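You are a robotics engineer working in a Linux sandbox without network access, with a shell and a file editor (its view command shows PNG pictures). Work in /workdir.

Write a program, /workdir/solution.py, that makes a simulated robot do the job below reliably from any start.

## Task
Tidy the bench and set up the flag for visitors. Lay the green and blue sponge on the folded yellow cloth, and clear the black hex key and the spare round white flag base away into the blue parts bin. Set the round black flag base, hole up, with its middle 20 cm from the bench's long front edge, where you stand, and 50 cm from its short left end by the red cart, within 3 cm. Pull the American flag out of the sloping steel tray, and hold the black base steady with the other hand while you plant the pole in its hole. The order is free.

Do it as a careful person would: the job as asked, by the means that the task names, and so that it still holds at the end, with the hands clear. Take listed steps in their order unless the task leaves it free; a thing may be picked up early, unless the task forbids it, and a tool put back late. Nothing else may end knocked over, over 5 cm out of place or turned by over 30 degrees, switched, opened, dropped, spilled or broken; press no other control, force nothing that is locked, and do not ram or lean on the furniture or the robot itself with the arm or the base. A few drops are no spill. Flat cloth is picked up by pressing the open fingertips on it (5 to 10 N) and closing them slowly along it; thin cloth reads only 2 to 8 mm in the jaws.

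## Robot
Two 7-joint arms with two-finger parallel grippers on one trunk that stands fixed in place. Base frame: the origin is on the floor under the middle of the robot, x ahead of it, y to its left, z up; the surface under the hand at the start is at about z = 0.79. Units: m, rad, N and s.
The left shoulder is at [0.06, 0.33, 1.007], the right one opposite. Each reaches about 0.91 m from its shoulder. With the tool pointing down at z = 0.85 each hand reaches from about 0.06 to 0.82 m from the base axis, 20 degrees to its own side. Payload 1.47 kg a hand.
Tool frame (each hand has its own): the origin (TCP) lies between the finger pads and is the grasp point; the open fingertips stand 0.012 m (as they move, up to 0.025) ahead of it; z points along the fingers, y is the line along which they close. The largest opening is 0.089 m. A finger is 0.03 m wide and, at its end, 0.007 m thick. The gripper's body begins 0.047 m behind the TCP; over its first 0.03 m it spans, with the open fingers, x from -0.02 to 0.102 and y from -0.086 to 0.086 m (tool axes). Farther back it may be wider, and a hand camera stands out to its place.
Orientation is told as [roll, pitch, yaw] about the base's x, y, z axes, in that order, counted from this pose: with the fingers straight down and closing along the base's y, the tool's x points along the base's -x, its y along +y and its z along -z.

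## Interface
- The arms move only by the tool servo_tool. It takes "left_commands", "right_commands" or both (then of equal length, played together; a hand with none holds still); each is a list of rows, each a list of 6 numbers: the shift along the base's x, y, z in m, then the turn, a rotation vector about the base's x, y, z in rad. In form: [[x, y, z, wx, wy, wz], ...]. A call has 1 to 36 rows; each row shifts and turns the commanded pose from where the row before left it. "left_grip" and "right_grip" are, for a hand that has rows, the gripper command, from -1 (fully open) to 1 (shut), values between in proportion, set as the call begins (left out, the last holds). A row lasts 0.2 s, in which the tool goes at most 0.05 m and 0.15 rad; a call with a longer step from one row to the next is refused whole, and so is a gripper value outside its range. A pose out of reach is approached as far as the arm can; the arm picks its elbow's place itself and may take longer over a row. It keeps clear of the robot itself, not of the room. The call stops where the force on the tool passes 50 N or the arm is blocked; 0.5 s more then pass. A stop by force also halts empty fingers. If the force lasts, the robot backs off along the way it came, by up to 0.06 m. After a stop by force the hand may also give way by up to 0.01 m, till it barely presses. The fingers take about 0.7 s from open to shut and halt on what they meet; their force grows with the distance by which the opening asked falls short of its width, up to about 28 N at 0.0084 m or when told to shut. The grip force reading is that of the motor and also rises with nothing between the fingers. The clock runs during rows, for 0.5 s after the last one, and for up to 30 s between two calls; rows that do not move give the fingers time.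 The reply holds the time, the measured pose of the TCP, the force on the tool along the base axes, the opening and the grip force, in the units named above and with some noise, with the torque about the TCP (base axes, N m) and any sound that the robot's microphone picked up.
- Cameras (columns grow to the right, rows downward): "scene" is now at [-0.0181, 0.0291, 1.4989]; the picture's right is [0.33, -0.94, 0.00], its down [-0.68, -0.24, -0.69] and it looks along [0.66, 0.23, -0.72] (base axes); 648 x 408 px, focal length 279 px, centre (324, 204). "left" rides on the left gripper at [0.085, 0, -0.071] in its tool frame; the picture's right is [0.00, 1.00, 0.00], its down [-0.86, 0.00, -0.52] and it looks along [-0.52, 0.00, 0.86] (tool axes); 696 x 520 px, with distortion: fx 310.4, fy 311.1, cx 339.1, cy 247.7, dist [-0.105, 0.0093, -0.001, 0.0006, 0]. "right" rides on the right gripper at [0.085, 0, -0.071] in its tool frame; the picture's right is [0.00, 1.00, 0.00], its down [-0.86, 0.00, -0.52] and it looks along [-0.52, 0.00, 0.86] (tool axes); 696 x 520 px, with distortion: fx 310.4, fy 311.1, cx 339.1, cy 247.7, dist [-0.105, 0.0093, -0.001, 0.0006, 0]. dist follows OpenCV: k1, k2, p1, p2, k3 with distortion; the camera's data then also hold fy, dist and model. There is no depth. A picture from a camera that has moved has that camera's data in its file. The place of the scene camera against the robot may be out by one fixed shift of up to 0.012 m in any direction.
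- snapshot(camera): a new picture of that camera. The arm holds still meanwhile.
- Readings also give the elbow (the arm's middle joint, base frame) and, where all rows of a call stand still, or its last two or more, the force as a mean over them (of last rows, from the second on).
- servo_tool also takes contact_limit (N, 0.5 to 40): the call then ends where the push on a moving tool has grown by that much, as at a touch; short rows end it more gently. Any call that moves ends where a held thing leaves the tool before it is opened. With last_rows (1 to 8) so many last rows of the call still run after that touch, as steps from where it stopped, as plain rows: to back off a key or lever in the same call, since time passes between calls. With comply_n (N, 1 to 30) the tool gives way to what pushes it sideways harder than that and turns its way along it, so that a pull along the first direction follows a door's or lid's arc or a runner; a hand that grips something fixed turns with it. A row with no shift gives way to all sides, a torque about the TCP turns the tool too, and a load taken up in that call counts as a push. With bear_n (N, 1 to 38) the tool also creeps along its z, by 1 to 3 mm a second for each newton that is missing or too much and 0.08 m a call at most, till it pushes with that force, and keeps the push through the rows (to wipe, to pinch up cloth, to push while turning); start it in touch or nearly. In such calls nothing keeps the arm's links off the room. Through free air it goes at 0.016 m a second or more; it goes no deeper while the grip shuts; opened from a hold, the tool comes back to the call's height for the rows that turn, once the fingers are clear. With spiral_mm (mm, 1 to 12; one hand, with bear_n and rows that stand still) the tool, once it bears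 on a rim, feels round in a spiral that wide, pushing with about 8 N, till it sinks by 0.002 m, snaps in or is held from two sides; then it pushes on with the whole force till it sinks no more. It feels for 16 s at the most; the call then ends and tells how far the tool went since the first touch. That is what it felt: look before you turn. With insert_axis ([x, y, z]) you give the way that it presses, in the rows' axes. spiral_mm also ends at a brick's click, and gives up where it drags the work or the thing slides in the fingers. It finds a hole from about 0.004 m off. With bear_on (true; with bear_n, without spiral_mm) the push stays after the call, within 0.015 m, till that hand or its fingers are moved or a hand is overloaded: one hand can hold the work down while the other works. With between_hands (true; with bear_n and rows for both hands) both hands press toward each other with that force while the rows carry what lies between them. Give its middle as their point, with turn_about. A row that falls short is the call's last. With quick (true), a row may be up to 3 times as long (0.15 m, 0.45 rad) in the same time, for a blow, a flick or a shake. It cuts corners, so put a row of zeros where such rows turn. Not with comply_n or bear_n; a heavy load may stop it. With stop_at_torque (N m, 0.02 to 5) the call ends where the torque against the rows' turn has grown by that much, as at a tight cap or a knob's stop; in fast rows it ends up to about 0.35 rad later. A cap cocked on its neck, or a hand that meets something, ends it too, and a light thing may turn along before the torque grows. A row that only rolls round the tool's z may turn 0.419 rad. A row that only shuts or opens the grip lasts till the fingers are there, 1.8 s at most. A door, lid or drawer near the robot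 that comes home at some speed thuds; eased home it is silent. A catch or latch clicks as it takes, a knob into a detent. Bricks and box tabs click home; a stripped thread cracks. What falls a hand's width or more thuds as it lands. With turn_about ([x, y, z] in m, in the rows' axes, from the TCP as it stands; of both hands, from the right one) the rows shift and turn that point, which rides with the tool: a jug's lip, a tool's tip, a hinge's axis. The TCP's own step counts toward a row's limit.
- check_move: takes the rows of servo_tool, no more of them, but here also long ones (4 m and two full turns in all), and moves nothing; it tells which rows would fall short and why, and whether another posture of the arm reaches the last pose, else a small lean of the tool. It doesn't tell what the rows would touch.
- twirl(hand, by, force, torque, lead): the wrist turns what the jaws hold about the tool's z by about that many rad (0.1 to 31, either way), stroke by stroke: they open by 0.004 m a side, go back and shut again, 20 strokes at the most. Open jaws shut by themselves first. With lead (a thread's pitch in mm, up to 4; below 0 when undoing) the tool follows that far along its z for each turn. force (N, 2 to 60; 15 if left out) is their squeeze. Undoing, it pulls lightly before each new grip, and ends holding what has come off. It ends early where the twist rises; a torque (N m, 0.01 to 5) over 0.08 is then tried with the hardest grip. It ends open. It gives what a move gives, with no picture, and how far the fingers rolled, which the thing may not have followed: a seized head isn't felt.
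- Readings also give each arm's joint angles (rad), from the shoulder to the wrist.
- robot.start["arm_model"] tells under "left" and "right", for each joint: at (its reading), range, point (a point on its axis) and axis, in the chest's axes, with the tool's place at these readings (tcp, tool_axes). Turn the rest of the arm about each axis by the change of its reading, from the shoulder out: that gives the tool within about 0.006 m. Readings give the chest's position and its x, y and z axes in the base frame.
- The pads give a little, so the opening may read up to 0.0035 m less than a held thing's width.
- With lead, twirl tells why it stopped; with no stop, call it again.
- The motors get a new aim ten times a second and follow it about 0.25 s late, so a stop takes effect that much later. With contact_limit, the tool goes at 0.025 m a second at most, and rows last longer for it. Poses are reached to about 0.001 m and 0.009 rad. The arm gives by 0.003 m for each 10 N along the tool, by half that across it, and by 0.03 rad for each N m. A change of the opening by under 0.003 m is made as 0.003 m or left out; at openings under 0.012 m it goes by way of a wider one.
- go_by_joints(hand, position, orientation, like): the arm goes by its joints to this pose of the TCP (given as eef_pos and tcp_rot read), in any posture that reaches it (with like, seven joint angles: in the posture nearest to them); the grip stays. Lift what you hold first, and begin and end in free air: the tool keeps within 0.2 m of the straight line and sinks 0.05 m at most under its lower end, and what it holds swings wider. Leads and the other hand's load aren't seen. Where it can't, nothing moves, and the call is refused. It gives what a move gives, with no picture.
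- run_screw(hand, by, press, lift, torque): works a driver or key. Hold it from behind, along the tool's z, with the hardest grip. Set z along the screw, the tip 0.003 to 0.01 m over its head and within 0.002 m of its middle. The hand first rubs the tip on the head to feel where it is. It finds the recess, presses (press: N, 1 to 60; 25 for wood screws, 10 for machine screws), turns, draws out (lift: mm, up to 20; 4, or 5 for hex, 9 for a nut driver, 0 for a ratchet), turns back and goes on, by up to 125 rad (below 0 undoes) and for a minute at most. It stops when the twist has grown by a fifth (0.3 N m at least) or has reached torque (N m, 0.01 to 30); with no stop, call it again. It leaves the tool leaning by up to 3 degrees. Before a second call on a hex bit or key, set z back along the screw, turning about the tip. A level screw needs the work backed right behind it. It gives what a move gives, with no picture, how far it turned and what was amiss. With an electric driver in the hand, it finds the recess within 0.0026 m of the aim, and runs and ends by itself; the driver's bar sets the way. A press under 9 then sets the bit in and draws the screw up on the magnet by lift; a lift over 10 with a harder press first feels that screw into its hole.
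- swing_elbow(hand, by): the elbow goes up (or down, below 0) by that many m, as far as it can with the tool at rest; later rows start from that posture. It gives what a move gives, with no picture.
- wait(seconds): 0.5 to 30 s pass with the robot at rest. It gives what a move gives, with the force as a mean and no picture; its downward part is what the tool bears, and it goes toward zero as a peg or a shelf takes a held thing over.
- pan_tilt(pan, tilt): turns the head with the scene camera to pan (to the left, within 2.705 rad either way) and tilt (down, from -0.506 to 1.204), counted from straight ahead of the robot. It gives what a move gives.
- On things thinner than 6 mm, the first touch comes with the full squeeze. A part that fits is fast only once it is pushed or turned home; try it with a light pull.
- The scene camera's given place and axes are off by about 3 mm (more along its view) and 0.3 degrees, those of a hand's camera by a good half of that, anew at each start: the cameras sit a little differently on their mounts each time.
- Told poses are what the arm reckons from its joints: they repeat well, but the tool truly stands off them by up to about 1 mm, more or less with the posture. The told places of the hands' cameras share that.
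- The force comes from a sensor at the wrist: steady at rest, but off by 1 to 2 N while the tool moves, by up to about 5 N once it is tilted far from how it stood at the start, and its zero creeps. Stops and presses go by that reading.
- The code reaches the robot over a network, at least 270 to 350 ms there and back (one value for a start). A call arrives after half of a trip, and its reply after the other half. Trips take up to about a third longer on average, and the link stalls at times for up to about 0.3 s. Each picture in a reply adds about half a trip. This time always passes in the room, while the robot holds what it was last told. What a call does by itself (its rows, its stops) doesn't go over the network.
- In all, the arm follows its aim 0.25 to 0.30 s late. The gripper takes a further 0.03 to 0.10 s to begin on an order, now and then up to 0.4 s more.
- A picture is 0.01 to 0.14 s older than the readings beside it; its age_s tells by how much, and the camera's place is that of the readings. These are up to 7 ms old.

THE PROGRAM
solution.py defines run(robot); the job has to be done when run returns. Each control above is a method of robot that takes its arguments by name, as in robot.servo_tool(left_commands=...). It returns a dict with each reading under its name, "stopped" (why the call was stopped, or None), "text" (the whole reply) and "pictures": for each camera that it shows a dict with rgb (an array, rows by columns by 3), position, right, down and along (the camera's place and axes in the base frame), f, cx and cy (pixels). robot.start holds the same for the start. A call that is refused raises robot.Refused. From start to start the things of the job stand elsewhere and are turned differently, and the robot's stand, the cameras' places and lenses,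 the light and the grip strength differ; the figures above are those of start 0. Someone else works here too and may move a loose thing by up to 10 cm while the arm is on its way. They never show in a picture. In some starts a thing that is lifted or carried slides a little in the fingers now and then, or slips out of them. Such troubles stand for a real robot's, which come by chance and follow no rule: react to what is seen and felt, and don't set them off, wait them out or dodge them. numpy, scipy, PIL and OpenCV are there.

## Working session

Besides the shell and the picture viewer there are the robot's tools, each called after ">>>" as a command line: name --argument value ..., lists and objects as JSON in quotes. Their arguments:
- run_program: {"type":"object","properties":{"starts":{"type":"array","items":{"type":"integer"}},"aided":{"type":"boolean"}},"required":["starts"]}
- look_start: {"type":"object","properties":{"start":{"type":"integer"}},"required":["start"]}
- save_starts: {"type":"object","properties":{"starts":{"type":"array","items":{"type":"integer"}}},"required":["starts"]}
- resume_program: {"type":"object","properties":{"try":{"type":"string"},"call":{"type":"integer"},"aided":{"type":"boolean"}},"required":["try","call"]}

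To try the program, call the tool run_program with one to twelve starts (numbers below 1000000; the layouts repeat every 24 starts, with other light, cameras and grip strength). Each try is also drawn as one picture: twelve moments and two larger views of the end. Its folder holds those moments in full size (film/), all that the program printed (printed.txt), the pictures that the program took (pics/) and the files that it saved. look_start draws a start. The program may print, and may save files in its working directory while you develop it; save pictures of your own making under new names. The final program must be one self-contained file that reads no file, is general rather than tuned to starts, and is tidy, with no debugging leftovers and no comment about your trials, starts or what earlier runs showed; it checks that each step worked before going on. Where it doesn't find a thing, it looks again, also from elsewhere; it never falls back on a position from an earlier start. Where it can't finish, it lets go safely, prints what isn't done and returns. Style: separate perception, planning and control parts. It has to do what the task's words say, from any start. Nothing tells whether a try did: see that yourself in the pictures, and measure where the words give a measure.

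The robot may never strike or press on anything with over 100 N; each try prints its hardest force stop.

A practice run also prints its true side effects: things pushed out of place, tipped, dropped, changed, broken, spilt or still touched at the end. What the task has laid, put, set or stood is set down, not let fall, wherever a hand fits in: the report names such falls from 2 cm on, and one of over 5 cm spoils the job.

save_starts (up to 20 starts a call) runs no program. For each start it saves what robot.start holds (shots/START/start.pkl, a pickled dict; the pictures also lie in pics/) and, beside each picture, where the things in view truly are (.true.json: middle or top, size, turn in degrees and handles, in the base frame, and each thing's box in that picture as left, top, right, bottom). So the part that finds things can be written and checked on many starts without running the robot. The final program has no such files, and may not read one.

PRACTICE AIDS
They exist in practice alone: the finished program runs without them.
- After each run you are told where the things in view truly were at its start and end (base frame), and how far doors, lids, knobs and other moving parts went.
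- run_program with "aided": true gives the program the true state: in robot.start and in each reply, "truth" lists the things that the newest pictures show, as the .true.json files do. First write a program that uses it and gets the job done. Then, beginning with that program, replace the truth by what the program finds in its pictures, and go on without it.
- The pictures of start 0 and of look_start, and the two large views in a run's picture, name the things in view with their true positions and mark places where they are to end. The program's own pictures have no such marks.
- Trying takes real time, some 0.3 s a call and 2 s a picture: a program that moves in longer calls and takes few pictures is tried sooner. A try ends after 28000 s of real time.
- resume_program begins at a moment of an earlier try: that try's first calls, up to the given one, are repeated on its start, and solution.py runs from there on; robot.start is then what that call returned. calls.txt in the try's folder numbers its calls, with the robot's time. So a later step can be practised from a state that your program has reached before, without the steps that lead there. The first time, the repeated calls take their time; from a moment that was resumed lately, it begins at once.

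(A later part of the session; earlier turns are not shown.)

```bash
cd /workdir; cat src/p1_shapes*
```

```text
"""Tidy the bench and plant the flag with a two-armed robot.

The parts, in order: shapes (sizes of the things, the furniture and the hands), perception
(pictures to places), planning (places to arm postures and paths), control (guarded moves)
and the job itself. Lengths are in m, angles in rad, forces in N, all in the base frame.
"""
import copy
import heapq
import itertools
from dataclasses import dataclass, field, replace

import cv2
import numpy as np
from scipy.spatial import ConvexHull
from scipy.spatial.transform import Rotation

# ======================================================================================
# Shapes
# ======================================================================================

BENCH_Z = 0.79
BENCH_DEPTH, BENCH_LENGTH = 0.76, 1.38
EDGE_TRIM = 0.004
GOAL_ON_BENCH = (0.20 + EDGE_TRIM, -0.50 - EDGE_TRIM)

SPONGE = (0.089, 0.060, 0.032)
CLOTH = (0.123, 0.123, 0.018)
BIN = (0.150, 0.100, 0.065)
BLOCK = (0.055, 0.075, 0.027)
SCALE = (0.215, 0.165, 0.022)
PIN_HEIGHT = 0.105
KEY_LONG, KEY_SHORT, KEY_THICK = 0.0925, 0.0335, 0.005
DISC_RADIUS, DISC_THICK = 0.036, 0.005
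BOSS_RADIUS, BOSS_HEIGHT = 0.009, 0.032
HOLE_DEPTH = 0.025
POLE_LENGTH, POLE_BARE, POLE_RADIUS = 0.278, 0.151, 0.0025
POLE_GRIP = 0.10
FULL_OPENING = 0.089
CAMERA_AT = np.array([0.085, 0.0, -0.071])

UP = np.array([0.0, 0.0, 1.0])
TOOL_DOWN = np.diag([-1.0, 1.0, -1.0])
SIDES = ("left", "right")
HOMES = {"sponge": "cloth", "key": "bin", "white": "bin", "black": None}
THIN = ("key", "flag")
SUPPORTS = {"cloth": (CLOTH[2],), "bin": (0.004, 0.014, 0.024)}


def unit(v):
    v = np.asarray(v, float)
    return v / np.linalg.norm(v, axis=-1, keepdims=True)


def turn(vector):
    return Rotation.from_rotvec(vector).as_matrix()


def turn_between(start, end):
    """Rotation vector that takes the axes `start` to the axes `end`."""
    return Rotation.from_matrix(end @ np.swapaxes(start, -1, -2)).as_rotvec()


def align(a, b):
    """Shortest rotation that takes the direction a to the direction b."""
    axis = np.cross(a, b)
    size = np.linalg.norm(axis)
    return turn(axis / size * np.arctan2(size, a @ b)) if size > 1e-9 else np.eye(3)


def heading(angle):
    return np.array([np.cos(angle), np.sin(angle), 0.0])


def wrap(angle, period=2 * np.pi):
    return (angle + period / 2) % period - period / 2


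def tool_axes(yaw, pitch=0.0, roll=0.0):
    """Fingers down, the camera behind them along the heading yaw; pitch swings them ahead."""
    return turn(UP * yaw) @ turn([0, -pitch, 0]) @ turn([roll, 0, 0]) @ TOOL_DOWN


def box(xs, ys, zs):
    return np.array(list(itertools.product(xs, ys, zs)), float)


def block(size):
    return box((-size[0] / 2, size[0] / 2), (-size[1] / 2, size[1] / 2), (0, size[2]))


def ring(radius, z, count=12):
    a = np.arange(count) * 2 * np.pi / count
    return np.c_[radius * np.cos(a), radius * np.sin(a), np.full(count, z)]


def half_spaces(points):
    return np.unique(ConvexHull(points).equations.round(5), axis=0)


@dataclass
class Place:
    """Where a thing lies: the point under its middle, its turn, and how well it was seen."""
    point: np.ndarray
    yaw: float = 0.0
    quality: float = 1.0
    form: object = None

    def to_base(self, local):
        return np.asarray(local, float) @ turn(UP * self.yaw).T + self.point

    def to_local(self, points):
        return (np.asarray(points, float) - self.point) @ turn(UP * self.yaw)

    def distance(self, other):
        return float(np.linalg.norm((self.point - other.point)[:2]))


@dataclass
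class Pole:
    """The flag's pole: its bare end, the direction from there to the flag, and the side to which that flies."""
    tip: np.ndarray
    axis: np.ndarray
    fly: np.ndarray

    def at(self, distance):
        return self.tip + np.multiply.outer(distance, self.axis)

    def out_of(self, point, axes):
        """The pole, given in a tool's frame, in the base frame."""
        return Pole(axes @ self.tip + point, axes @ self.axis, axes @ self.fly)

    def into(self, point, axes):
        return Pole((self.tip - point) @ axes, self.axis @ axes, self.fly @ axes)

    def spheres(self):
        along = np.linspace(0.004, POLE_LENGTH, 24)
        return np.c_[self.at(along), np.where(along > POLE_BARE, 0.012, 0.004)]

    def parts(self):
        """The convex parts of the standing flag."""
        stick = (self.at(np.array([0, POLE_LENGTH]))[:, None] + ring(0.005, 0, 4)).reshape(-1, 3)
        hem = [self.at(height) + 0.12 * turn(UP * a) @ self.fly for height in (0.09, 0.2) for a in (-0.65, 0, 0.65)]
        return [stick, np.vstack([self.at(np.array([POLE_BARE, POLE_LENGTH])), hem])]


def lying_pole(place, slope=0.0):
    """The pole of a flag that lies. Its place is under the spot where it is gripped; form tells the cloth's side."""
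    axis = np.cos(slope) * heading(place.yaw) + np.sin(slope) * UP
    return Pole(place.point + UP * POLE_RADIUS - POLE_GRIP * axis, axis, heading(place.yaw + place.form * np.pi / 2))


# Convex parts in each thing's own frame. The bin's low front wall is at its +x end.
BIN_WALLS = [box((-0.075, 0.075), (0.045, 0.050), (0, BIN[2])),
             box((-0.075, 0.075), (-0.050, -0.045), (0, BIN[2])),
             box((-0.075, -0.061), (-0.050, 0.050), (0, BIN[2])),
             box((0.069, 0.075), (-0.050, 0.050), (0, 0.035))]
BASE_PARTS = [np.vstack([ring(DISC_RADIUS, 0), ring(DISC_RADIUS, DISC_THICK + 0.002)]),
              np.vstack([ring(0.013, DISC_THICK, 8), ring(BOSS_RADIUS, BOSS_HEIGHT, 8)])]
PARTS = {"sponge": [block(SPONGE)], "cloth": [block(CLOTH)], "bin": BIN_WALLS,
         "white": BASE_PARTS, "black": BASE_PARTS, "scale": [block(SCALE)],
         "block": [block(BLOCK), box((0.006, 0.028), (-0.036, 0.036), (0, PIN_HEIGHT))],
         "flag": [box((-POLE_GRIP, POLE_LENGTH - POLE_GRIP), (-0.003, 0.003), (0, 0.008))]}

# Fixed furniture in the bench's frame: the origin is its front left corner, x runs from
# the front edge to the back and y to the left, so the top lies at negative y.
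TRAY = [np.vstack([box((0.440, 0.78), (-0.285,), (0, 0.205)),
                   box((0.440, 0.78), (0.135,), (0, 0.095))]),
        np.array([(x, y, z + dz) for dz in (0, 0.038) for x, y, z in (
            (0.441, -0.27, 0.143), (0.443, -0.317, 0.156), (0.487, -0.375, 0.171),
            (0.71, -0.44, 0.190), (0.78, -0.39, 0.176), (0.78, -0.27, 0.143))])]
SURROUNDS = [box((0.50, 0.78), (-0.2, 0.135), (0, 0.25)),
             box((0.35, 0.85), (0.0, 0.45), (0, 0.06)),
             box((0.35, 0.78), (-1.20, -0.88), (0, 0.13)),
             box((0.22, 0.78), (-1.45, -1.17), (0, 0.33))]
OVER_TRAY = box((0.43, 0.58), (-0.33, -0.08), (0.14, 0.46))
TRAY_TOP_CORNER, TRAY_NORMAL, TRAY_FLY = (0.48, -0.275, 0.155), (0.0, 0.259, 0.966), (0.8, 0.6, 0.0)

# The robot's own stand and head, in the base frame.
TRUNK = [box((-0.15, 0.17), (-0.45, 0.45), (0.0, 0.76)), box((-0.10, 0.06), (-0.07, 0.11), (0.7, 1.58)),
         box((-0.01, 0.13), (0.26, 0.40), (0.7, 0.88)), box((-0.01, 0.13), (-0.40, -0.26), (0.7, 0.88))]


def parts_of(name, place, margin=0.0):
    """The convex parts of a thing where it lies, each widened by the margin."""
    if name == "sponge":
        parts = [block(place.form)]
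    elif name == "key":
        half, thick = KEY_LONG / 2, KEY_THICK / 2
        parts = [box((-half, half), (-thick, thick), (0, KEY_THICK)),
                 box((half - thick, half + thick), (0, place.form * KEY_SHORT), (0, KEY_THICK))]
    else:
        parts = PARTS[name]
    if margin:
        parts = [(part[:, None] + ring(margin, 0, 4)).reshape(-1, 3) for part in parts]
    return [place.to_base(part) for part in parts]


def fingertip(opening):
    """How far the fingertips stand ahead of the TCP."""
    return float(np.interp(opening, (0, 0.022, 0.044, 0.067, 0.089),
                           (0.0245, 0.0252, 0.0235, 0.0194, 0.0123)))


def finger_spheres(opening):
    tip, half = fingertip(opening), opening / 2
    spheres = []
    for s in (-1, 1):
        spheres += [(x, s * (half + 0.003), tip - 0.004, 0.004) for x in (-0.011, 0, 0.011)]
        spheres += [(x, s * (half + 0.006), tip - back, 0.007)
                    for x in (-0.008, 0.008) for back in (0.015, 0.030)]
    return np.array(spheres)


def palm_spheres(opening):
    """Links, body, camera and flange of a hand, as rows of x, y, z and radius."""
    tip = fingertip(opening)
    joint = np.array([opening / 2 + 0.009, tip - 0.044])
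    knuckle = np.array([np.interp(opening, (0, 0.044, 0.089), (0.045, 0.064, 0.078)),
                        tip - np.interp(opening, (0, 0.044, 0.089), (0.064, 0.071, 0.077))])
    links = [joint + t * (knuckle - joint) for t in (0, 0.33, 0.67, 1)]
    spheres = [(0, s * y, z, 0.009) for s in (-1, 1) for y, z in links]
    spheres += [(x, y, -0.058, 0.012) for x in (-0.009, 0.019) for y in np.linspace(-0.04, 0.04, 5)]
    spheres += [(0.004, y, -0.078, 0.029) for y in (-0.026, 0, 0.026)]
    spheres += [(0.001, y, z, r) for y in (-0.014, 0.014) for z, r in ((-0.105, 0.035), (-0.135, 0.038))]
    spheres += [(0, 0, -0.175, 0.044), (0, 0.046, -0.162, 0.013), (0, -0.046, -0.162, 0.013),
                (-0.042, 0, -0.091, 0.018), (-0.042, 0, -0.108, 0.018),
                (0.055, 0, -0.107, 0.009), (0.091, 0, -0.080, 0.019)]
    return np.array(spheres)


def carry(spheres, point, axes):
    """Spheres given in a tool's frame, in the base frame."""
    return np.c_[spheres[:, :3] @ axes.T + point, spheres[:, 3]]
```

```bash
cd /workdir; sed -n 1,340p src/p2_perception.py
```

```text
# ======================================================================================
# Perception
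# ======================================================================================

class View:
    """One picture with its camera, and which of its pixels nothing is known to hide."""
    COARSE = 4

    def __init__(self, picture, spheres=(), solids=()):
        self.rgb = np.asarray(picture["rgb"], np.float32)
        self.position = np.asarray(picture["position"], float)
        u, _, vt = np.linalg.svd(np.array([picture[k] for k in ("right", "down", "along")], float))
        self.axes = u @ vt
        self.focal = np.array([picture["f"], picture.get("fy", picture["f"])], float)
        self.centre = np.array([picture["cx"], picture["cy"]], float) - 0.5
        self.dist = np.array(picture.get("dist", np.zeros(5)), float)
        rows, cols = (np.arange(n // self.COARSE) * self.COARSE + 1.5 for n in self.rgb.shape[:2])
        self.coarse_rays = self.rays(np.stack(np.meshgrid(cols, rows), -1))
        self.clear = np.ones(self.coarse_rays.shape[:2], bool)
        self.hide(spheres, solids)
        self.tone, self.glare = None, None

    def distort(self, xy):
        k1, k2, p1, p2, k3 = self.dist
        x, y = xy[..., 0], xy[..., 1]
        r2 = x * x + y * y
        gain = 1 + r2 * (k1 + r2 * (k2 + r2 * k3))
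        return np.stack([x * gain + 2 * p1 * x * y + p2 * (r2 + 2 * x * x),
                         y * gain + p1 * (r2 + 2 * y * y) + 2 * p2 * x * y], -1)

    def rays(self, pixels):
        seen = (np.asarray(pixels, float) - self.centre) / self.focal
        xy = seen.copy()
        for _ in range(15):
            xy += seen - self.distort(xy)
        return unit(np.concatenate([xy, np.ones_like(xy[..., :1])], -1) @ self.axes)

    def project(self, points):
        local = (np.asarray(points, float) - self.position) @ self.axes.T
        xy = np.clip(local[..., :2] / np.maximum(local[..., 2:], 1e-3), -3, 3)
        pixels = self.distort(xy) * self.focal + self.centre
        return np.where(local[..., 2:] > 1e-3, pixels, -1e3)

    def cast(self, points, z):
        """Where the lines of sight through these points meet the level z."""
        sight = np.asarray(points, float) - self.position
        return self.position + sight * (z - self.position[2]) / np.minimum(sight[..., 2:], -1e-4)

    def hide(self, spheres=(), solids=()):
        for sphere in spheres:
            to = sphere[:3] - self.position
            if to @ to > sphere[3] ** 2:
                self.clear &= self.coarse_rays @ to < np.sqrt(to @ to - sphere[3] ** 2)
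        for planes in solids:
            rate = self.coarse_rays @ planes[:, :3].T + 1e-9
            hit = -(planes[:, :3] @ self.position + planes[:, 3]) / rate
            enter = np.where(rate < 0, hit, 0).max(-1)
            self.clear &= enter > np.where(rate > 0, hit, np.inf).min(-1)

    def behind(self, solids):
        """A copy in which these solids, too, hide what lies behind them."""
        other = copy.copy(self)
        other.clear = self.clear.copy()
        other.hide(solids=solids)
        return other

    def balance(self, on_bench):
        """Sets tone: log brightness, redness and blueness of each pixel against the bench;
        and glare: the brightness from which on a pixel is washed out."""
        tone = np.log(self.rgb + 8)
        tone = np.stack([tone.mean(-1), tone[..., 0] - tone[..., 1], tone[..., 2] - tone[..., 1]], -1)
        small = cv2.resize(tone, self.clear.shape[::-1], interpolation=cv2.INTER_AREA)
        grey = (self.clear & (np.abs(small[..., 1] - 0.02) < 0.16) & (np.abs(small[..., 2] + 0.08) < 0.2)
                & (small[..., 0] < np.log(185)))
        top = grey & on_bench(self.cast(self.position + self.coarse_rays, BENCH_Z))
        chosen = top if top.sum() > 150 else grey
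        neutral = np.median(small[chosen], axis=0) if chosen.any() else np.float32((4.6, 0, -0.08))
        self.tone, self.glare = tone - neutral, np.log(230) - neutral[0]
        return self

    def sample(self, points):
        """Tone at a sheet (rows, columns, 3) of points, and which of them are in sight."""
        pixels = self.project(points).astype(np.float32)
        tone = cv2.remap(self.tone, pixels, None, cv2.INTER_LINEAR, borderMode=cv2.BORDER_REPLICATE)
        clear = cv2.remap(self.clear.astype(np.uint8), (pixels - 1.5) / self.COARSE, None, cv2.INTER_NEAREST)
        return tone, clear > 0

    def sees(self, points):
        return float(self.sample(np.reshape(points, (1, -1, 3)))[1].mean())


class Sheet:
    """A picture laid onto a plane, whose two axes run along the rows and the columns."""

    def __init__(self, view, corner, axes, size, step):
        self.view, self.corner, self.axes, self.step = view, corner, np.array(axes, float), step
        rows, cols = (np.arange(0, length, step) for length in size)
        self.points = corner + rows[:, None, None] * self.axes[0] + cols[None, :, None] * self.axes[1]
        tone, self.clear = view.sample(self.points)
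        self.light, self.red, self.blue = (np.ascontiguousarray(tone[..., i]) for i in range(3))
        self.tint = cv2.blur(self.blue - self.red, (3, 3))

    @classmethod
    def level(cls, view, area, z, step):
        """The level z over an area, without the parts that are seen too flatly."""
        sheet = cls(view, np.r_[area[0][:2], z], np.eye(3)[:2], area[1][:2] - area[0][:2], step)
        sheet.clear &= unit(view.position - sheet.points)[..., 2] > 0.3
        return sheet

    @classmethod
    def facing(cls, view, middle, along, size, step):
        """A plane through a point that holds the direction `along` and faces the camera."""
        axes = np.array([unit(along), unit(np.cross(along, middle - view.position))])
        return cls(view, middle - np.array(size) / 2 @ axes, axes, size, step)

    def cells(self, points):
        """Row and column in which points appear."""
        normal = np.cross(*self.axes)
        depth = (self.corner - self.view.position) @ normal
        sight = np.asarray(points, float) - self.view.position
        hits = self.view.position + sight / np.maximum(sight @ normal / depth, 0.05)[..., None]
        return (hits - self.corner) @ self.axes.T / self.step

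    def read(self, layer, points):
        """Interpolated values of a layer of a level sheet, at any array of x and y."""
        cells = ((points - self.corner[:2]) / self.step).astype(np.float32)
        flat = cells.reshape(-1, 2)[:, ::-1]
        padded = np.pad(flat, ((0, -len(flat) % 1024), (0, 0))).reshape(-1, 1024, 2)
        values = cv2.remap(layer.astype(np.float32), padded, None, cv2.INTER_LINEAR, borderValue=np.nan)
        return values.ravel()[:len(flat)].reshape(cells.shape[:-1])

    def outline(self, parts):
        """Mask of what the convex parts cover."""
        mask = np.zeros(self.clear.shape, np.uint8)
        for part in parts:
            cells = np.clip(self.cells(part)[:, ::-1], -3000, 3000)
            cv2.fillConvexPoly(mask, cv2.convexHull(np.round(cells * 16).astype(np.int32)), 1, shift=4)
        return mask > 0

    def blobs(self, mask, least_area):
        """Middles of the patches of a mask, the largest first."""
        mask = cv2.morphologyEx(mask.astype(np.uint8), cv2.MORPH_OPEN, np.ones((3, 3), np.uint8))
        _, _, stats, middles = cv2.connectedComponentsWithStats(mask)
        order = 1 + np.argsort(-stats[1:, cv2.CC_STAT_AREA])
        return [self.corner + middles[i][::-1] * self.step @ self.axes for i in order
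                if stats[i, cv2.CC_STAT_AREA] * self.step ** 2 >= least_area]

    def over(self, bench, margin=0.0):
        """Which cells have the bench's top behind them."""
        return on_top(bench, self.view.cast(self.points, BENCH_Z), margin)


def around(point, reach):
    return np.asarray(point[:2]) - reach, np.asarray(point[:2]) + reach


def widen(area, by):
    return area[0] - by, area[1] + by


def within(area, points):
    return np.all((points[..., :2] >= area[0]) & (points[..., :2] <= area[1]), -1)


def ramp(values, low, high):
    return np.clip((values - low) / (high - low), 0, 1)


def mean_seen(values, least):
    """Mean along the last axis of the values that aren't nan, filled up with zeros to the least count."""
    return np.nansum(values, -1) / np.maximum(np.isfinite(values).sum(-1), least)


def climb(score, start, steps, halvings, moves=25):
    """Pattern search for the highest score."""
    best, steps = np.array(start, float), np.array(steps, float)
    top = score(best)
    for _ in range(halvings + 1):
        for _ in range(moves):
            tries = best + np.vstack([np.diag(steps), -np.diag(steps)])
            scores = [score(t) for t in tries]
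            if max(scores) <= top:
                break
            best, top = tries[int(np.argmax(scores))], max(scores)
        steps /= 2
    return best, top


def on_top(bench, points, margin=0.0):
    local = bench.to_local(points)
    return ((local[..., 0] > margin) & (local[..., 0] < BENCH_DEPTH - margin)
            & (local[..., 1] < -margin) & (local[..., 1] > margin - BENCH_LENGTH))


def work_area(bench):
    corners = bench.to_base(box((-0.07, 0.74), (0.07, -1.0), (0,)))
    return corners.min(0)[:2], corners.max(0)[:2]


def find_bench(views):
    """The bench's front left corner and its turn, from where its grey top gives way to floor."""
    sheets = [Sheet.level(view, np.array([(0.0, -0.7), (1.0, 1.15)]), BENCH_Z, 0.002) for view in views]
    rims = []
    for sheet in sheets:
        red, blue = (cv2.blur(layer, (3, 3)) for layer in (sheet.red, sheet.blue))
        top = (np.abs(red) < 0.09) & (np.abs(blue) < 0.12) & (np.abs(sheet.light) < 0.6) & sheet.clear
        rims.append((sheet, top, ((blue > 0.2) | (red > 0.3)) & sheet.clear))

    def edge_points(outward):
        shift = tuple(int(n) for n in -np.array(outward))
        found = []
        for sheet, top, beyond in rims:
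            inside = np.all([np.roll(top, [-k * n for n in shift], (0, 1)) for k in (4, 8, 14, 22)], 0)
            outside = np.all([np.roll(beyond, [k * n for n in shift], (0, 1)) for k in (1, 3, 5)], 0)
            found.append(sheet.points[inside & outside & ~beyond][:, :2])
        return np.vstack(found)

    def strongest_line(points, angles):
        bins = np.arange(-1.5, 1.5, 0.002)
        votes = [np.convolve(np.histogram(points @ heading(a)[:2], bins)[0], np.ones(5), "same") for a in angles]
        i, j = np.unravel_index(np.argmax(votes), np.shape(votes))
        offsets = points @ heading(angles[i])[:2]
        near = np.abs(offsets - bins[j]) < 0.008
        return angles[i], offsets[near]

    yaw, front = strongest_line(edge_points((-1, 0)), np.radians(np.arange(-20, 20.1, 0.25)))
    _, left = strongest_line(edge_points((0, 1)), [yaw + np.pi / 2])
    if len(front) < 100 or len(left) < 50:
        return None
    corner = (np.median(front) + 0.002) * heading(yaw) + (np.median(left) - 0.002) * heading(yaw + np.pi / 2)
    return Place(corner + UP * BENCH_Z, yaw)


def is_yellow(sheet):
    washed_out = (sheet.blue < -0.08) & (sheet.light > sheet.view.glare - 0.2)
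    strong = (sheet.blue < -0.6) | (sheet.blue < -0.2) & (sheet.light > 0.15)
    return (strong | washed_out) & (sheet.red < -0.25 * sheet.blue - 0.03) & (sheet.red > -0.3)


def is_wood(sheet):
    return (sheet.blue < -0.14) & (sheet.red > -0.1 * sheet.blue) & (sheet.red < 0.55) & (sheet.light > -0.35)


def is_slate(sheet):
    return (cv2.blur(sheet.blue - 0.3 * sheet.light, (3, 3)) > 0.1) & (sheet.blue < 0.3) & (sheet.red > -0.15)


def is_red(sheet):
    return (sheet.red > 0.6) & (sheet.blue > -0.3)


def is_green(sheet):
    return (sheet.red < -0.17) & (sheet.blue < 0.08)


def is_blue(sheet):
    return (sheet.blue > 0.25) & (sheet.red < -0.12)


def is_sponge(sheet):
    return is_green(sheet) | (sheet.red < -0.2)


def plain_votes(colour):
    return lambda sheet, bench: colour(sheet) * 2.0 - 1


def cloth_votes(sheet, bench):
    return np.where(is_yellow(sheet), 1.0, is_sponge(sheet) * sheet.over(bench) - 1.0)


def bin_votes(sheet, bench):
    carpet = ~sheet.over(bench, 0.004) & is_blue(sheet) & (sheet.blue < 0.56)
    return np.where(carpet | (sheet.light > 0.55), 0.0, is_blue(sheet) * 2.0 - 1)


def sponge_votes(sheet, bench):
    carpet = ~sheet.over(bench, 0.004) & is_blue(sheet)
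    return np.where(carpet, 0.0, is_sponge(sheet) * 2.0 - 1)


@dataclass
class ColouredFinder:
    """Finds a thing by laying its outline on votes: 1 for it, -1 against it, 0 unknown."""
    colour: object
    votes: object
    shapes: dict
    least_area: float
    yaws: object
    least_quality: float
    least_rating: float = 0.6

    def fit(self, view, bench, start, yaws, step):
        """The best place near `start`; its quality is the agreement, given with the share in sight."""
        parts = self.shapes[start.form]
        corners = np.vstack(parts)
        middle = start.point + UP * corners[:, 2].max() / 2
        size = 2 * np.linalg.norm(corners, axis=1).max() + 0.1
        sheet = Sheet.facing(view, middle, np.cross(middle - view.position, view.axes[0]), (size, size), 0.0015)
        votes = self.votes(sheet, bench) * sheet.clear

        def place_at(state):
            return replace(start, point=np.r_[state[:2], start.point[2]], yaw=state[2])

        def mask(state):
            return sheet.outline([place_at(state).to_base(part) for part in parts])

        def score(state):
            return float(votes[mask(state)].sum())

        states = sorted(((*start.point[:2], yaw) for yaw in yaws), key=score, reverse=True)
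        fits = [climb(score, state, (step, step, 12 * step), 3, 25 if len(yaws) > 1 else 1) for state in states[:4]]
        state = max(fits, key=lambda fit: fit[1])[0]
        inside = mask(state)
        rim = (cv2.dilate(inside.astype(np.uint8), np.ones((13, 13), np.uint8)) > 0) & ~inside
        agree, against = (votes[inside] > 0).sum(), (votes[inside] < 0).sum() + (votes[rim] > 0).sum()
        in_sight = (votes[inside] != 0).mean() if inside.any() else 0.0
        return replace(place_at(state), quality=agree / max(agree + against, 1)), in_sight

    def find(self, view, bench, area, z):
        height = np.vstack(next(iter(self.shapes.values())))[:, 2].max()
        sheet = Sheet.level(view, area, z + height / 2, 0.003)
        best = None
        for seed in sheet.blobs(self.colour(sheet) & sheet.clear & sheet.over(bench), self.least_area)[:3]:
            for rank, form in enumerate(self.shapes):
                place, in_sight = self.fit(view, bench, Place(np.r_[seed[:2], z], form=form),
                                           bench.yaw + np.array(self.yaws), 0.008)
                place.quality *= min(1.0, 1.3 * in_sight) - 0.05 * bool(rank)
                if best is None or place.quality > best.quality:
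                    best = place
                if place.quality > 0.85:
                    break
        return best

    def rate(self, view, bench, place):
        fitted, in_sight = self.fit(view, bench, place, [place.yaw], 0.003)
        return fitted.quality if in_sight > 0.15 else None


@dataclass
```

```bash
cd /workdir; sed -n 341,667p src/p2_perception.py
```

```text
class DiscFinder:
    """Finds a flag base as a circle along which `strength` is greater inside than outside."""
    strength: object
    contrast: float
    least_quality: float
    least_rating: float = 0.33

    def rings(self, sheet, layer, centres, offsets):
        """The layer, in units of the least contrast, along circles that lie so far outside the rim."""
        circle = ring(1, 0, 32)[:, :2]
        return [sheet.read(layer, centres[..., None, :] + (DISC_RADIUS + r) * circle) / self.contrast for r in offsets]

    def search(self, view, bench, area, z, least_seen):
        step = 0.001 if np.ptp(area, axis=0).max() < 0.4 else 0.0015
        sheet = Sheet.level(view, widen(area, 0.05), z + DISC_THICK / 2, step)
        layer = np.where(sheet.clear, cv2.blur(self.strength(sheet), (3, 3)), np.nan)

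        def score(centres):
            *inside, near, far = self.rings(sheet, layer, centres, (-0.0035, -0.0015, 0.0005, 0.005, 0.011))
            shading = 1.3 * np.fmax(near - far, 0)
            return mean_seen(np.clip(np.max(inside, 0) - near - shading, -1, 1), least_seen)

        def sharpness(centre):
            inside, outside = self.rings(sheet, layer, centre, (-0.0018, 0.0018))
            return np.nansum(np.clip(inside - outside, -1, 2))

        filled = cv2.blur(np.nan_to_num(np.minimum(layer, 2 * self.contrast)), (int(0.05 / step),) * 2)
        likely = (filled > 0.2 * self.contrast) & within(area, sheet.points) & on_top(bench, sheet.points)
        centres = sheet.points[::2, ::2][likely[::2, ::2]][:, :2]
        if not len(centres):
            return None
        centre, _ = climb(sharpness, centres[np.argmax(score(centres))], (0.002, 0.002), 3, 4)
        return Place(np.r_[centre, z], 0.0, float(score(centre)))

    def find(self, view, bench, area, z):
        return self.search(view, bench, area, z, 24)

    def rate(self, view, bench, place):
        if view.sees(place.to_base(ring(DISC_RADIUS, DISC_THICK))) < 0.3:
            return None
        found = self.search(view, bench, around(place.point, 0.007), place.point[2], 8)
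        return found.quality if found else 0.0


def darkness(sheet):
    colourful = (np.abs(sheet.red) > 0.2) | (np.abs(sheet.blue - 0.05) > 0.27)
    return np.where(colourful, -0.1, 2.5 * sheet.blue - sheet.light)


def whiteness(sheet):
    return sheet.light - 1.5 * (np.abs(sheet.blue - 0.07) + np.abs(sheet.red))


class RodFinder:
    """Finds a thin thing by stations that stand out from both their sides: ten along its x axis and three that
    tell its ends apart; four more, beyond its ends, must not. Its form is 1, or -1 if it lies mirrored."""
    least_quality, least_rating = 0.8, 0.5

    def __init__(self, stations, across):
        stations, across = np.array(stations), 0.007 * np.array(across)
        self.probes = np.stack([stations, stations + across, stations - across])

    def layer(self, view, area, z):
        """A sheet, and a layer of it in which the thing is a ridge."""
        raise NotImplementedError

    def ridges(self, sheet, layer, centres, yaw, form):
        """How far each station stands out from both its sides; nan where it is hidden."""
        points = centres[..., None, None, :] + (self.probes * (1, form)) @ turn(UP * yaw)[:2, :2].T
        middle, left, right = np.moveaxis(sheet.read(layer, points), -2, 0)
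        tints = sheet.read(sheet.tint, points[..., 1:, :, :])
        unlike = 0.5 * np.abs(left - right) + np.maximum(np.ptp(tints, axis=-2) - 0.08, 0)
        return middle - np.maximum(left, right) - unlike

    def score(self, sheet, layer, centres, yaw, form, full=0.15):
        r = np.clip(self.ridges(sheet, layer, centres, yaw, form) / full, -0.5, 1)
        return (0.6 * mean_seen(r[..., :10], 7) + 0.4 * mean_seen(r[..., 10:13], 2.5)
                - 0.4 * mean_seen(np.maximum(r[..., 13:], 0), 4))

    def find(self, view, bench, area, z):
        sheet, layer = self.layer(view, area, z)
        thin = cv2.morphologyEx(layer, cv2.MORPH_TOPHAT, cv2.getStructuringElement(cv2.MORPH_ELLIPSE, (13, 13)))
        crest = (thin > 0.12) & (thin >= cv2.dilate(thin, np.ones((3, 3), np.uint8)) * 0.97)
        layer = np.where(sheet.clear, layer, np.nan)
        centres = sheet.points[crest & sheet.clear & within(area, sheet.points) & on_top(bench, sheet.points, 0.005)]
        if not len(centres):
            return None
        centres = centres[np.unique(np.round(centres / 0.002), axis=0, return_index=True)[1], :2]
        centres = centres[np.argsort(-sheet.read(thin, centres))[:2500]]
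        leads = []
        for yaw, form in itertools.product(np.radians(np.arange(0, 360, 4)), (1, -1)):
            scores = self.score(sheet, layer, centres, yaw, form)
            leads.append((scores.max(), *centres[np.argmax(scores)], yaw, form))
        found = []
        for _, x, y, yaw, form in sorted(leads, reverse=True)[:5]:
            state, _ = climb(lambda s, f=form: self.score(sheet, layer, s[:2], s[2], f, 0.6),
                             (x, y, yaw), (0.002, 0.002, 0.03), 2)
            quality = float(self.score(sheet, layer, state[:2], state[2], form))
            found.append(Place(np.r_[state[:2], z], state[2], quality, form))
        return max(found, key=lambda place: place.quality)

    def rate(self, view, bench, place):
        sheet, layer = self.layer(view, around(place.point, 0.0), place.point[2])
        centres = place.to_base(box((0,), np.linspace(-0.006, 0.006, 13), (0,)))[:, :2]
        ridges = np.vstack([self.ridges(sheet, np.where(sheet.clear, layer, np.nan), centres, place.yaw + slant,
                                        place.form)[:, :10] for slant in (-0.05, 0, 0.05)])
        if np.isfinite(ridges).sum(1).max() < 3:
            return None
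        return float(mean_seen(np.clip(ridges / 0.1, -0.5, 1), 3).max())


class KeyFinder(RodFinder):
    """Finds the hex key as a dark L. Its place is the middle of the long arm, with yaw toward the bend."""

    def __init__(self):
        half = KEY_LONG / 2
        super().__init__([(a, 0) for a in np.linspace(0.004 - half, half - 0.012, 10)]
                         + [(half, b) for b in (0.012, 0.020, KEY_SHORT - 0.005)]
                         + [(-half - 0.01, 0), (half + 0.012, 0), (half, KEY_SHORT + 0.01), (half, -0.011)],
                         [(0, 1)] * 10 + [(1, 0)] * 3 + [(0, 1)] * 2 + [(1, 0)] * 2)

    def layer(self, view, area, z):
        sheet = Sheet.level(view, widen(area, 0.07), z + KEY_THICK / 2, 0.001)
        colour = np.maximum(np.abs(sheet.red) - 0.15, 0) + np.maximum(-sheet.blue - 0.12, 0)
        return sheet, cv2.blur(1.5 * np.clip(sheet.blue, -0.15, 0.15) - sheet.light - 2 * colour, (3, 3))


class FlagFinder(RodFinder):
    """Finds the flag where it lies, as a pale rod with red stripes beside its far end."""
    least_quality = 0.7

    def __init__(self):
        along = np.r_[np.linspace(0.025, 0.13, 10), 0.003, 0.009, 0.016, -0.004, -0.008, -0.013, -0.02]
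        super().__init__([(a - POLE_GRIP, 0) for a in along], [(0, 1)] * len(along))

    def layer(self, view, area, z):
        sheet = Sheet.level(view, widen(area, 0.2), z + POLE_RADIUS, 0.001)
        stripes = is_red(sheet).astype(np.uint8)
        sheet.stripes, sheet.tint = cv2.blur(stripes.astype(np.float32), (90, 90)), 0.2 * sheet.tint
        pale = np.where(cv2.dilate(stripes, np.ones((11, 11), np.uint8)), 0, sheet.light - sheet.blue)
        return sheet, cv2.blur(0.4 * pale, (3, 3))

    def score(self, sheet, layer, centres, yaw, form, full=0.15):
        stripes = np.nan_to_num(sheet.read(sheet.stripes, centres + (turn(UP * yaw) @ (0.1, 0.04 * form, 0))[:2]))
        return super().score(sheet, layer, centres, yaw, form, full) * (0.85 * ramp(stripes, 0, 0.06) + 0.4 * stripes)


def plane_through(a, b, c):
    normal = unit(np.cross(b - a, c - a))
    return np.r_[normal, -normal @ a]


def nearest_in(planes, point):
    """The point nearest to the given one that lies in all these planes."""
    planes = np.array(planes)
    return point - np.linalg.pinv(planes[:, :3], 0.05) @ (planes[:, :3] @ point + planes[:, 3])


def pole_in(planes, guess):
    """The pole nearest to the guess that lies in all these planes."""
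    tip, upper = (nearest_in(planes, guess.at(distance)) for distance in (0.0, POLE_GRIP))
    return replace(guess, tip=tip, axis=unit(upper - tip))


def sideways_slope(layer):
    return cv2.Sobel(cv2.GaussianBlur(layer, (0, 0), 0.8, sigmaY=1.5), cv2.CV_32F, 1, 0) / 8


def rod_strength(sheet):
    """How much each cell looks like the middle of a beige rod that runs down the sheet."""
    edges = np.hypot(sideways_slope(sheet.light), 2 * sideways_slope(sheet.blue))
    half = int(round(POLE_RADIUS / sheet.step))
    light, red, blue = (cv2.blur(layer, (half + 2, 7)) for layer in (sheet.light, sheet.red, sheet.blue))
    beige = np.maximum(ramp(-blue, -0.05, 0.12), 0.7 * ramp(light - sheet.view.glare, -0.08, 0.02))
    beige *= ramp(0.25 - np.abs(red - 0.06), 0, 0.1) * ramp(blue, -0.7, -0.5)
    both = np.sqrt(np.roll(edges, half, 1) * np.roll(edges, -half, 1))
    return (beige * both / (both + 0.04)).astype(np.float32)


def sight_pole(view, guess, span, reach, lean):
    """The plane in which a camera sees the bare pole, or None. It is sought over a span of its
    length, within a reach to each side of the guess and within a lean against it."""
    sheet = Sheet.facing(view, guess.at(np.mean(span)), guess.axis, (span[1] - span[0], 2 * reach), 0.0005)
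    strength = np.where(sheet.clear, rod_strength(sheet) - 0.15, 0).astype(np.float32)
    rows = np.arange(len(strength), dtype=np.float32)[:, None]
    from_middle = rows - rows.mean()

    def along(layer, columns, slope):
        cells = np.broadcast_arrays(np.float32(columns + slope * from_middle), rows)
        return cv2.remap(layer, np.dstack(cells), None, cv2.INTER_CUBIC)

    slopes = np.arange(-lean, lean, 2 / len(rows))
    sums = np.array([along(strength, np.arange(strength.shape[1]), slope).sum(0) for slope in slopes])
    best, column = np.unravel_index(np.argmax(sums), sums.shape)
    (column, slope), total = climb(lambda line: along(strength, *line).sum(), (column, slopes[best]),
                                   (0.5, 1 / len(rows)), 3)
    seen = along(sheet.clear.astype(np.float32), column, slope).sum()
    dev_log("pole line", "rival", round(float(np.delete(sums, np.arange(max(int(column) - 16, 0), min(int(column) + 16, sums.shape[1])), 1).max(initial=0)) * sheet.step, 4), round(total * sheet.step, 4), round(total / max(seen, 1), 2), "seen", round(seen * sheet.step, 3), "off", round(column * sheet.step - reach, 4), "slope", round(slope, 3))  #DEV
    if total * sheet.step < 0.008 or total < 0.2 * seen:
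        return None
    ends = [sheet.corner + np.array([rows.mean() + s, column + slope * s]) * sheet.step @ sheet.axes for s in (-50, 50)]
    return plane_through(view.position, *ends)


def with_tip(view, pole):
    """The pole with its end where the camera sees it end, or None if that isn't in sight."""
    sheet = Sheet.facing(view, pole.tip, pole.axis, (0.11, 0.02), 0.0005)
    strength = rod_strength(sheet)[:, 18:23].max(1)
    full = np.percentile(strength, 80)
    row = np.argmin(np.cumsum((strength - 0.55 * full) * sheet.clear[:, 20]))
    dev_log("tip", round(float(full), 2), round((row + 1) * sheet.step - 0.055, 4), "".join(str(int(min(s, 0.99) * 10)) if c else "." for s, c in zip(strength[::3], sheet.clear[::3, 20])))  #DEV
    if full < 0.2 or not 6 < row < len(strength) - 20 or not sheet.clear[row - 6:row + 12, 20].all():
        return None
    sight = abs(unit(view.position - pole.tip) @ pole.axis)
    near_rim = POLE_RADIUS * sight / np.sqrt(1 - sight ** 2)
    return replace(pole, tip=pole.at((row + 1) * sheet.step - 0.055 + near_rim))


def sight_base(view, place, reach):
    """The upright plane through the camera, within a reach of the place, that mirrors a flag base's edges best."""
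    sheet = Sheet.facing(view, place.point + UP * 0.015, UP, (0.17, 0.13), 0.0004)
    near = sheet.outline(parts_of("black", place, 0.003 + reach)[:1]) & sheet.clear
    smooth = cv2.GaussianBlur(sheet.light, (0, 0), 0.8, sigmaY=1.5)
    edges = (cv2.Sobel(smooth, cv2.CV_32F, 1, 0) + 1j * cv2.Sobel(smooth, cv2.CV_32F, 0, 1)) * near
    rows, columns = np.nonzero(near)
    weights = np.abs(np.cos(np.angle(edges[rows, columns])))

    def likeness(span):
        pairs = -edges[rows, columns] * edges[rows, (span - columns) % near.shape[1]]
        return np.sum(weights * np.sqrt(np.abs(pairs)) * np.maximum(np.cos(np.angle(pairs)), 0) ** 4)

    spans = near.shape[1] - 1 + np.arange(-int(2 * reach / sheet.step), int(2 * reach / sheet.step) + 1)
    scores = np.array([likeness(span) for span in spans])
    best = 1 + np.argmax(scores[1:-1])
    before, peak, after = scores[best - 1:best + 2]
    span = spans[best] + np.clip(0.5 * (after - before) / (2 * peak - before - after + 1e-9), -1, 1)
    middle = sheet.corner + span / 2 * sheet.step * sheet.axes[1]
    dev_log("base line", round(span / 2 * sheet.step - 0.065, 4), "peak", round(peak / (np.median(scores) + 1e-9), 2))  #DEV
    return plane_through(view.position, middle, middle + UP)


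SPONGE_FORMS = (SPONGE, (SPONGE[0], SPONGE[2], SPONGE[1]), (SPONGE[1], SPONGE[2], SPONGE[0]))
FINDERS = {
    "bin": ColouredFinder(is_blue, bin_votes, {None: BIN_WALLS + [block((0.14, 0.09, 0.005))]},
                          0.004, np.arange(24) * np.pi / 12, 0.72),
    "cloth": ColouredFinder(is_yellow, cloth_votes, {None: PARTS["cloth"]}, 0.003, np.arange(6) * np.pi / 12, 0.65),
    "block": ColouredFinder(is_wood, plain_votes(is_wood), {None: PARTS["block"][:1]}, 0.002, (-0.2, 0, 0.2), 0.45),
    "scale": ColouredFinder(is_slate, plain_votes(is_slate), {None: PARTS["scale"]}, 0.012, (-0.15, 0, 0.15), 0.68),
    "sponge": ColouredFinder(is_sponge, sponge_votes, {form: [block(form)] for form in SPONGE_FORMS},
                             0.0012, np.arange(12) * np.pi / 12, 0.8),
    "white": DiscFinder(whiteness, 0.4, 0.7),
    "black": DiscFinder(darkness, 0.14, 0.6),
    "key": KeyFinder(),
    "flag": FlagFinder()}
ON_BENCH = [name for name in FINDERS if name != "flag"]


def best_of(places):
    return max(filter(None, places), key=lambda place: place.quality, default=None)


class Scene:
    """What is known of the bench and of the things on it."""

    def __init__(self, bench):
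        self.bench = bench
        self.places = {}
        self.flag_solids = [bench.to_base(OVER_TRAY)]
        self.tray = [half_spaces(bench.to_base(part)) for part in TRAY]
        self.surrounds = [half_spaces(bench.to_base(part)) for part in SURROUNDS]
        self.trunk = [half_spaces(part) for part in TRUNK]

    def goal(self):
        return self.bench.to_base((*GOAL_ON_BENCH, 0))

    def upright_in_tray(self):
        """A pole that stands square on the tray's upper end: where to begin looking for the flag."""
        return Pole(np.array(TRAY_TOP_CORNER), unit(TRAY_NORMAL), np.array(TRAY_FLY)).out_of(
            self.bench.point, turn(UP * self.bench.yaw))

    def lies_on(self, support, point, margin=0.0):
        if support not in self.places:
            return False
        size = {"cloth": CLOTH, "bin": BIN}[support]
        return bool(np.all(np.abs(self.places[support].to_local(point)[:2]) < np.array(size[:2]) / 2 - margin))

    def is_home(self, name, neatly=False):
        """Whether a thing lies where the job wants it."""
        point = self.places[name].point
        if HOMES[name] is None:
            return np.linalg.norm((point - self.goal())[:2]) < 0.018
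        return self.lies_on(HOMES[name], point, 0.03 + 0.012 * neatly if name == "sponge" else 0.005)

    def things(self, without=(), margin=0.0):
        return [half_spaces(part) for name, place in self.places.items() if name not in without
                for part in parts_of(name, place, margin)]

    def solids(self, without=()):
        flag = [] if "flag" in without else [half_spaces(part) for part in self.flag_solids]
        return self.tray + self.surrounds + self.trunk * ("trunk" not in without) + self.things(without) + flag

    def masked(self, name, view):
        """The view without the other things, which could hide this one or be taken for it."""
        harmless = FINDERS if name == "flag" else (name, "cloth", "key", "flag") + ("bin",) * (name == "white")
        return view.behind(self.surrounds + self.things(harmless, 0.005))

    def find_in(self, name, view, area):
        """A sighting in one view; where that falls on the cloth or the bin, one at that height."""
        finder, view = FINDERS[name], self.masked(name, view)
        level = self.places[name].point[2] if name == "flag" and name in self.places else BENCH_Z
        place = finder.find(view, self.bench, area, level)
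        for support, heights in SUPPORTS.items() if place and name in HOMES else ():
            points = [view.cast(place.point, BENCH_Z + height) for height in heights]
            if self.lies_on(support, points[0]):
                return best_of(finder.find(view, self.bench, around(point, 0.05), point[2]) for point in points)
        return place

    def find(self, name, views, area=None):
        """The best sighting of a thing in these views, or None."""
        place = best_of(self.find_in(name, view, work_area(self.bench) if area is None else area) for view in views)
        return place if place and place.quality >= FINDERS[name].least_quality else None

    def is_gone(self, name, view):
        """Whether the view shows that a thing is no longer where it was."""
        rating = FINDERS[name].rate(self.masked(name, view), self.bench, self.places[name])
        dev_log("rate", name, rating)  #DEV
        return rating is not None and rating < FINDERS[name].least_rating
```

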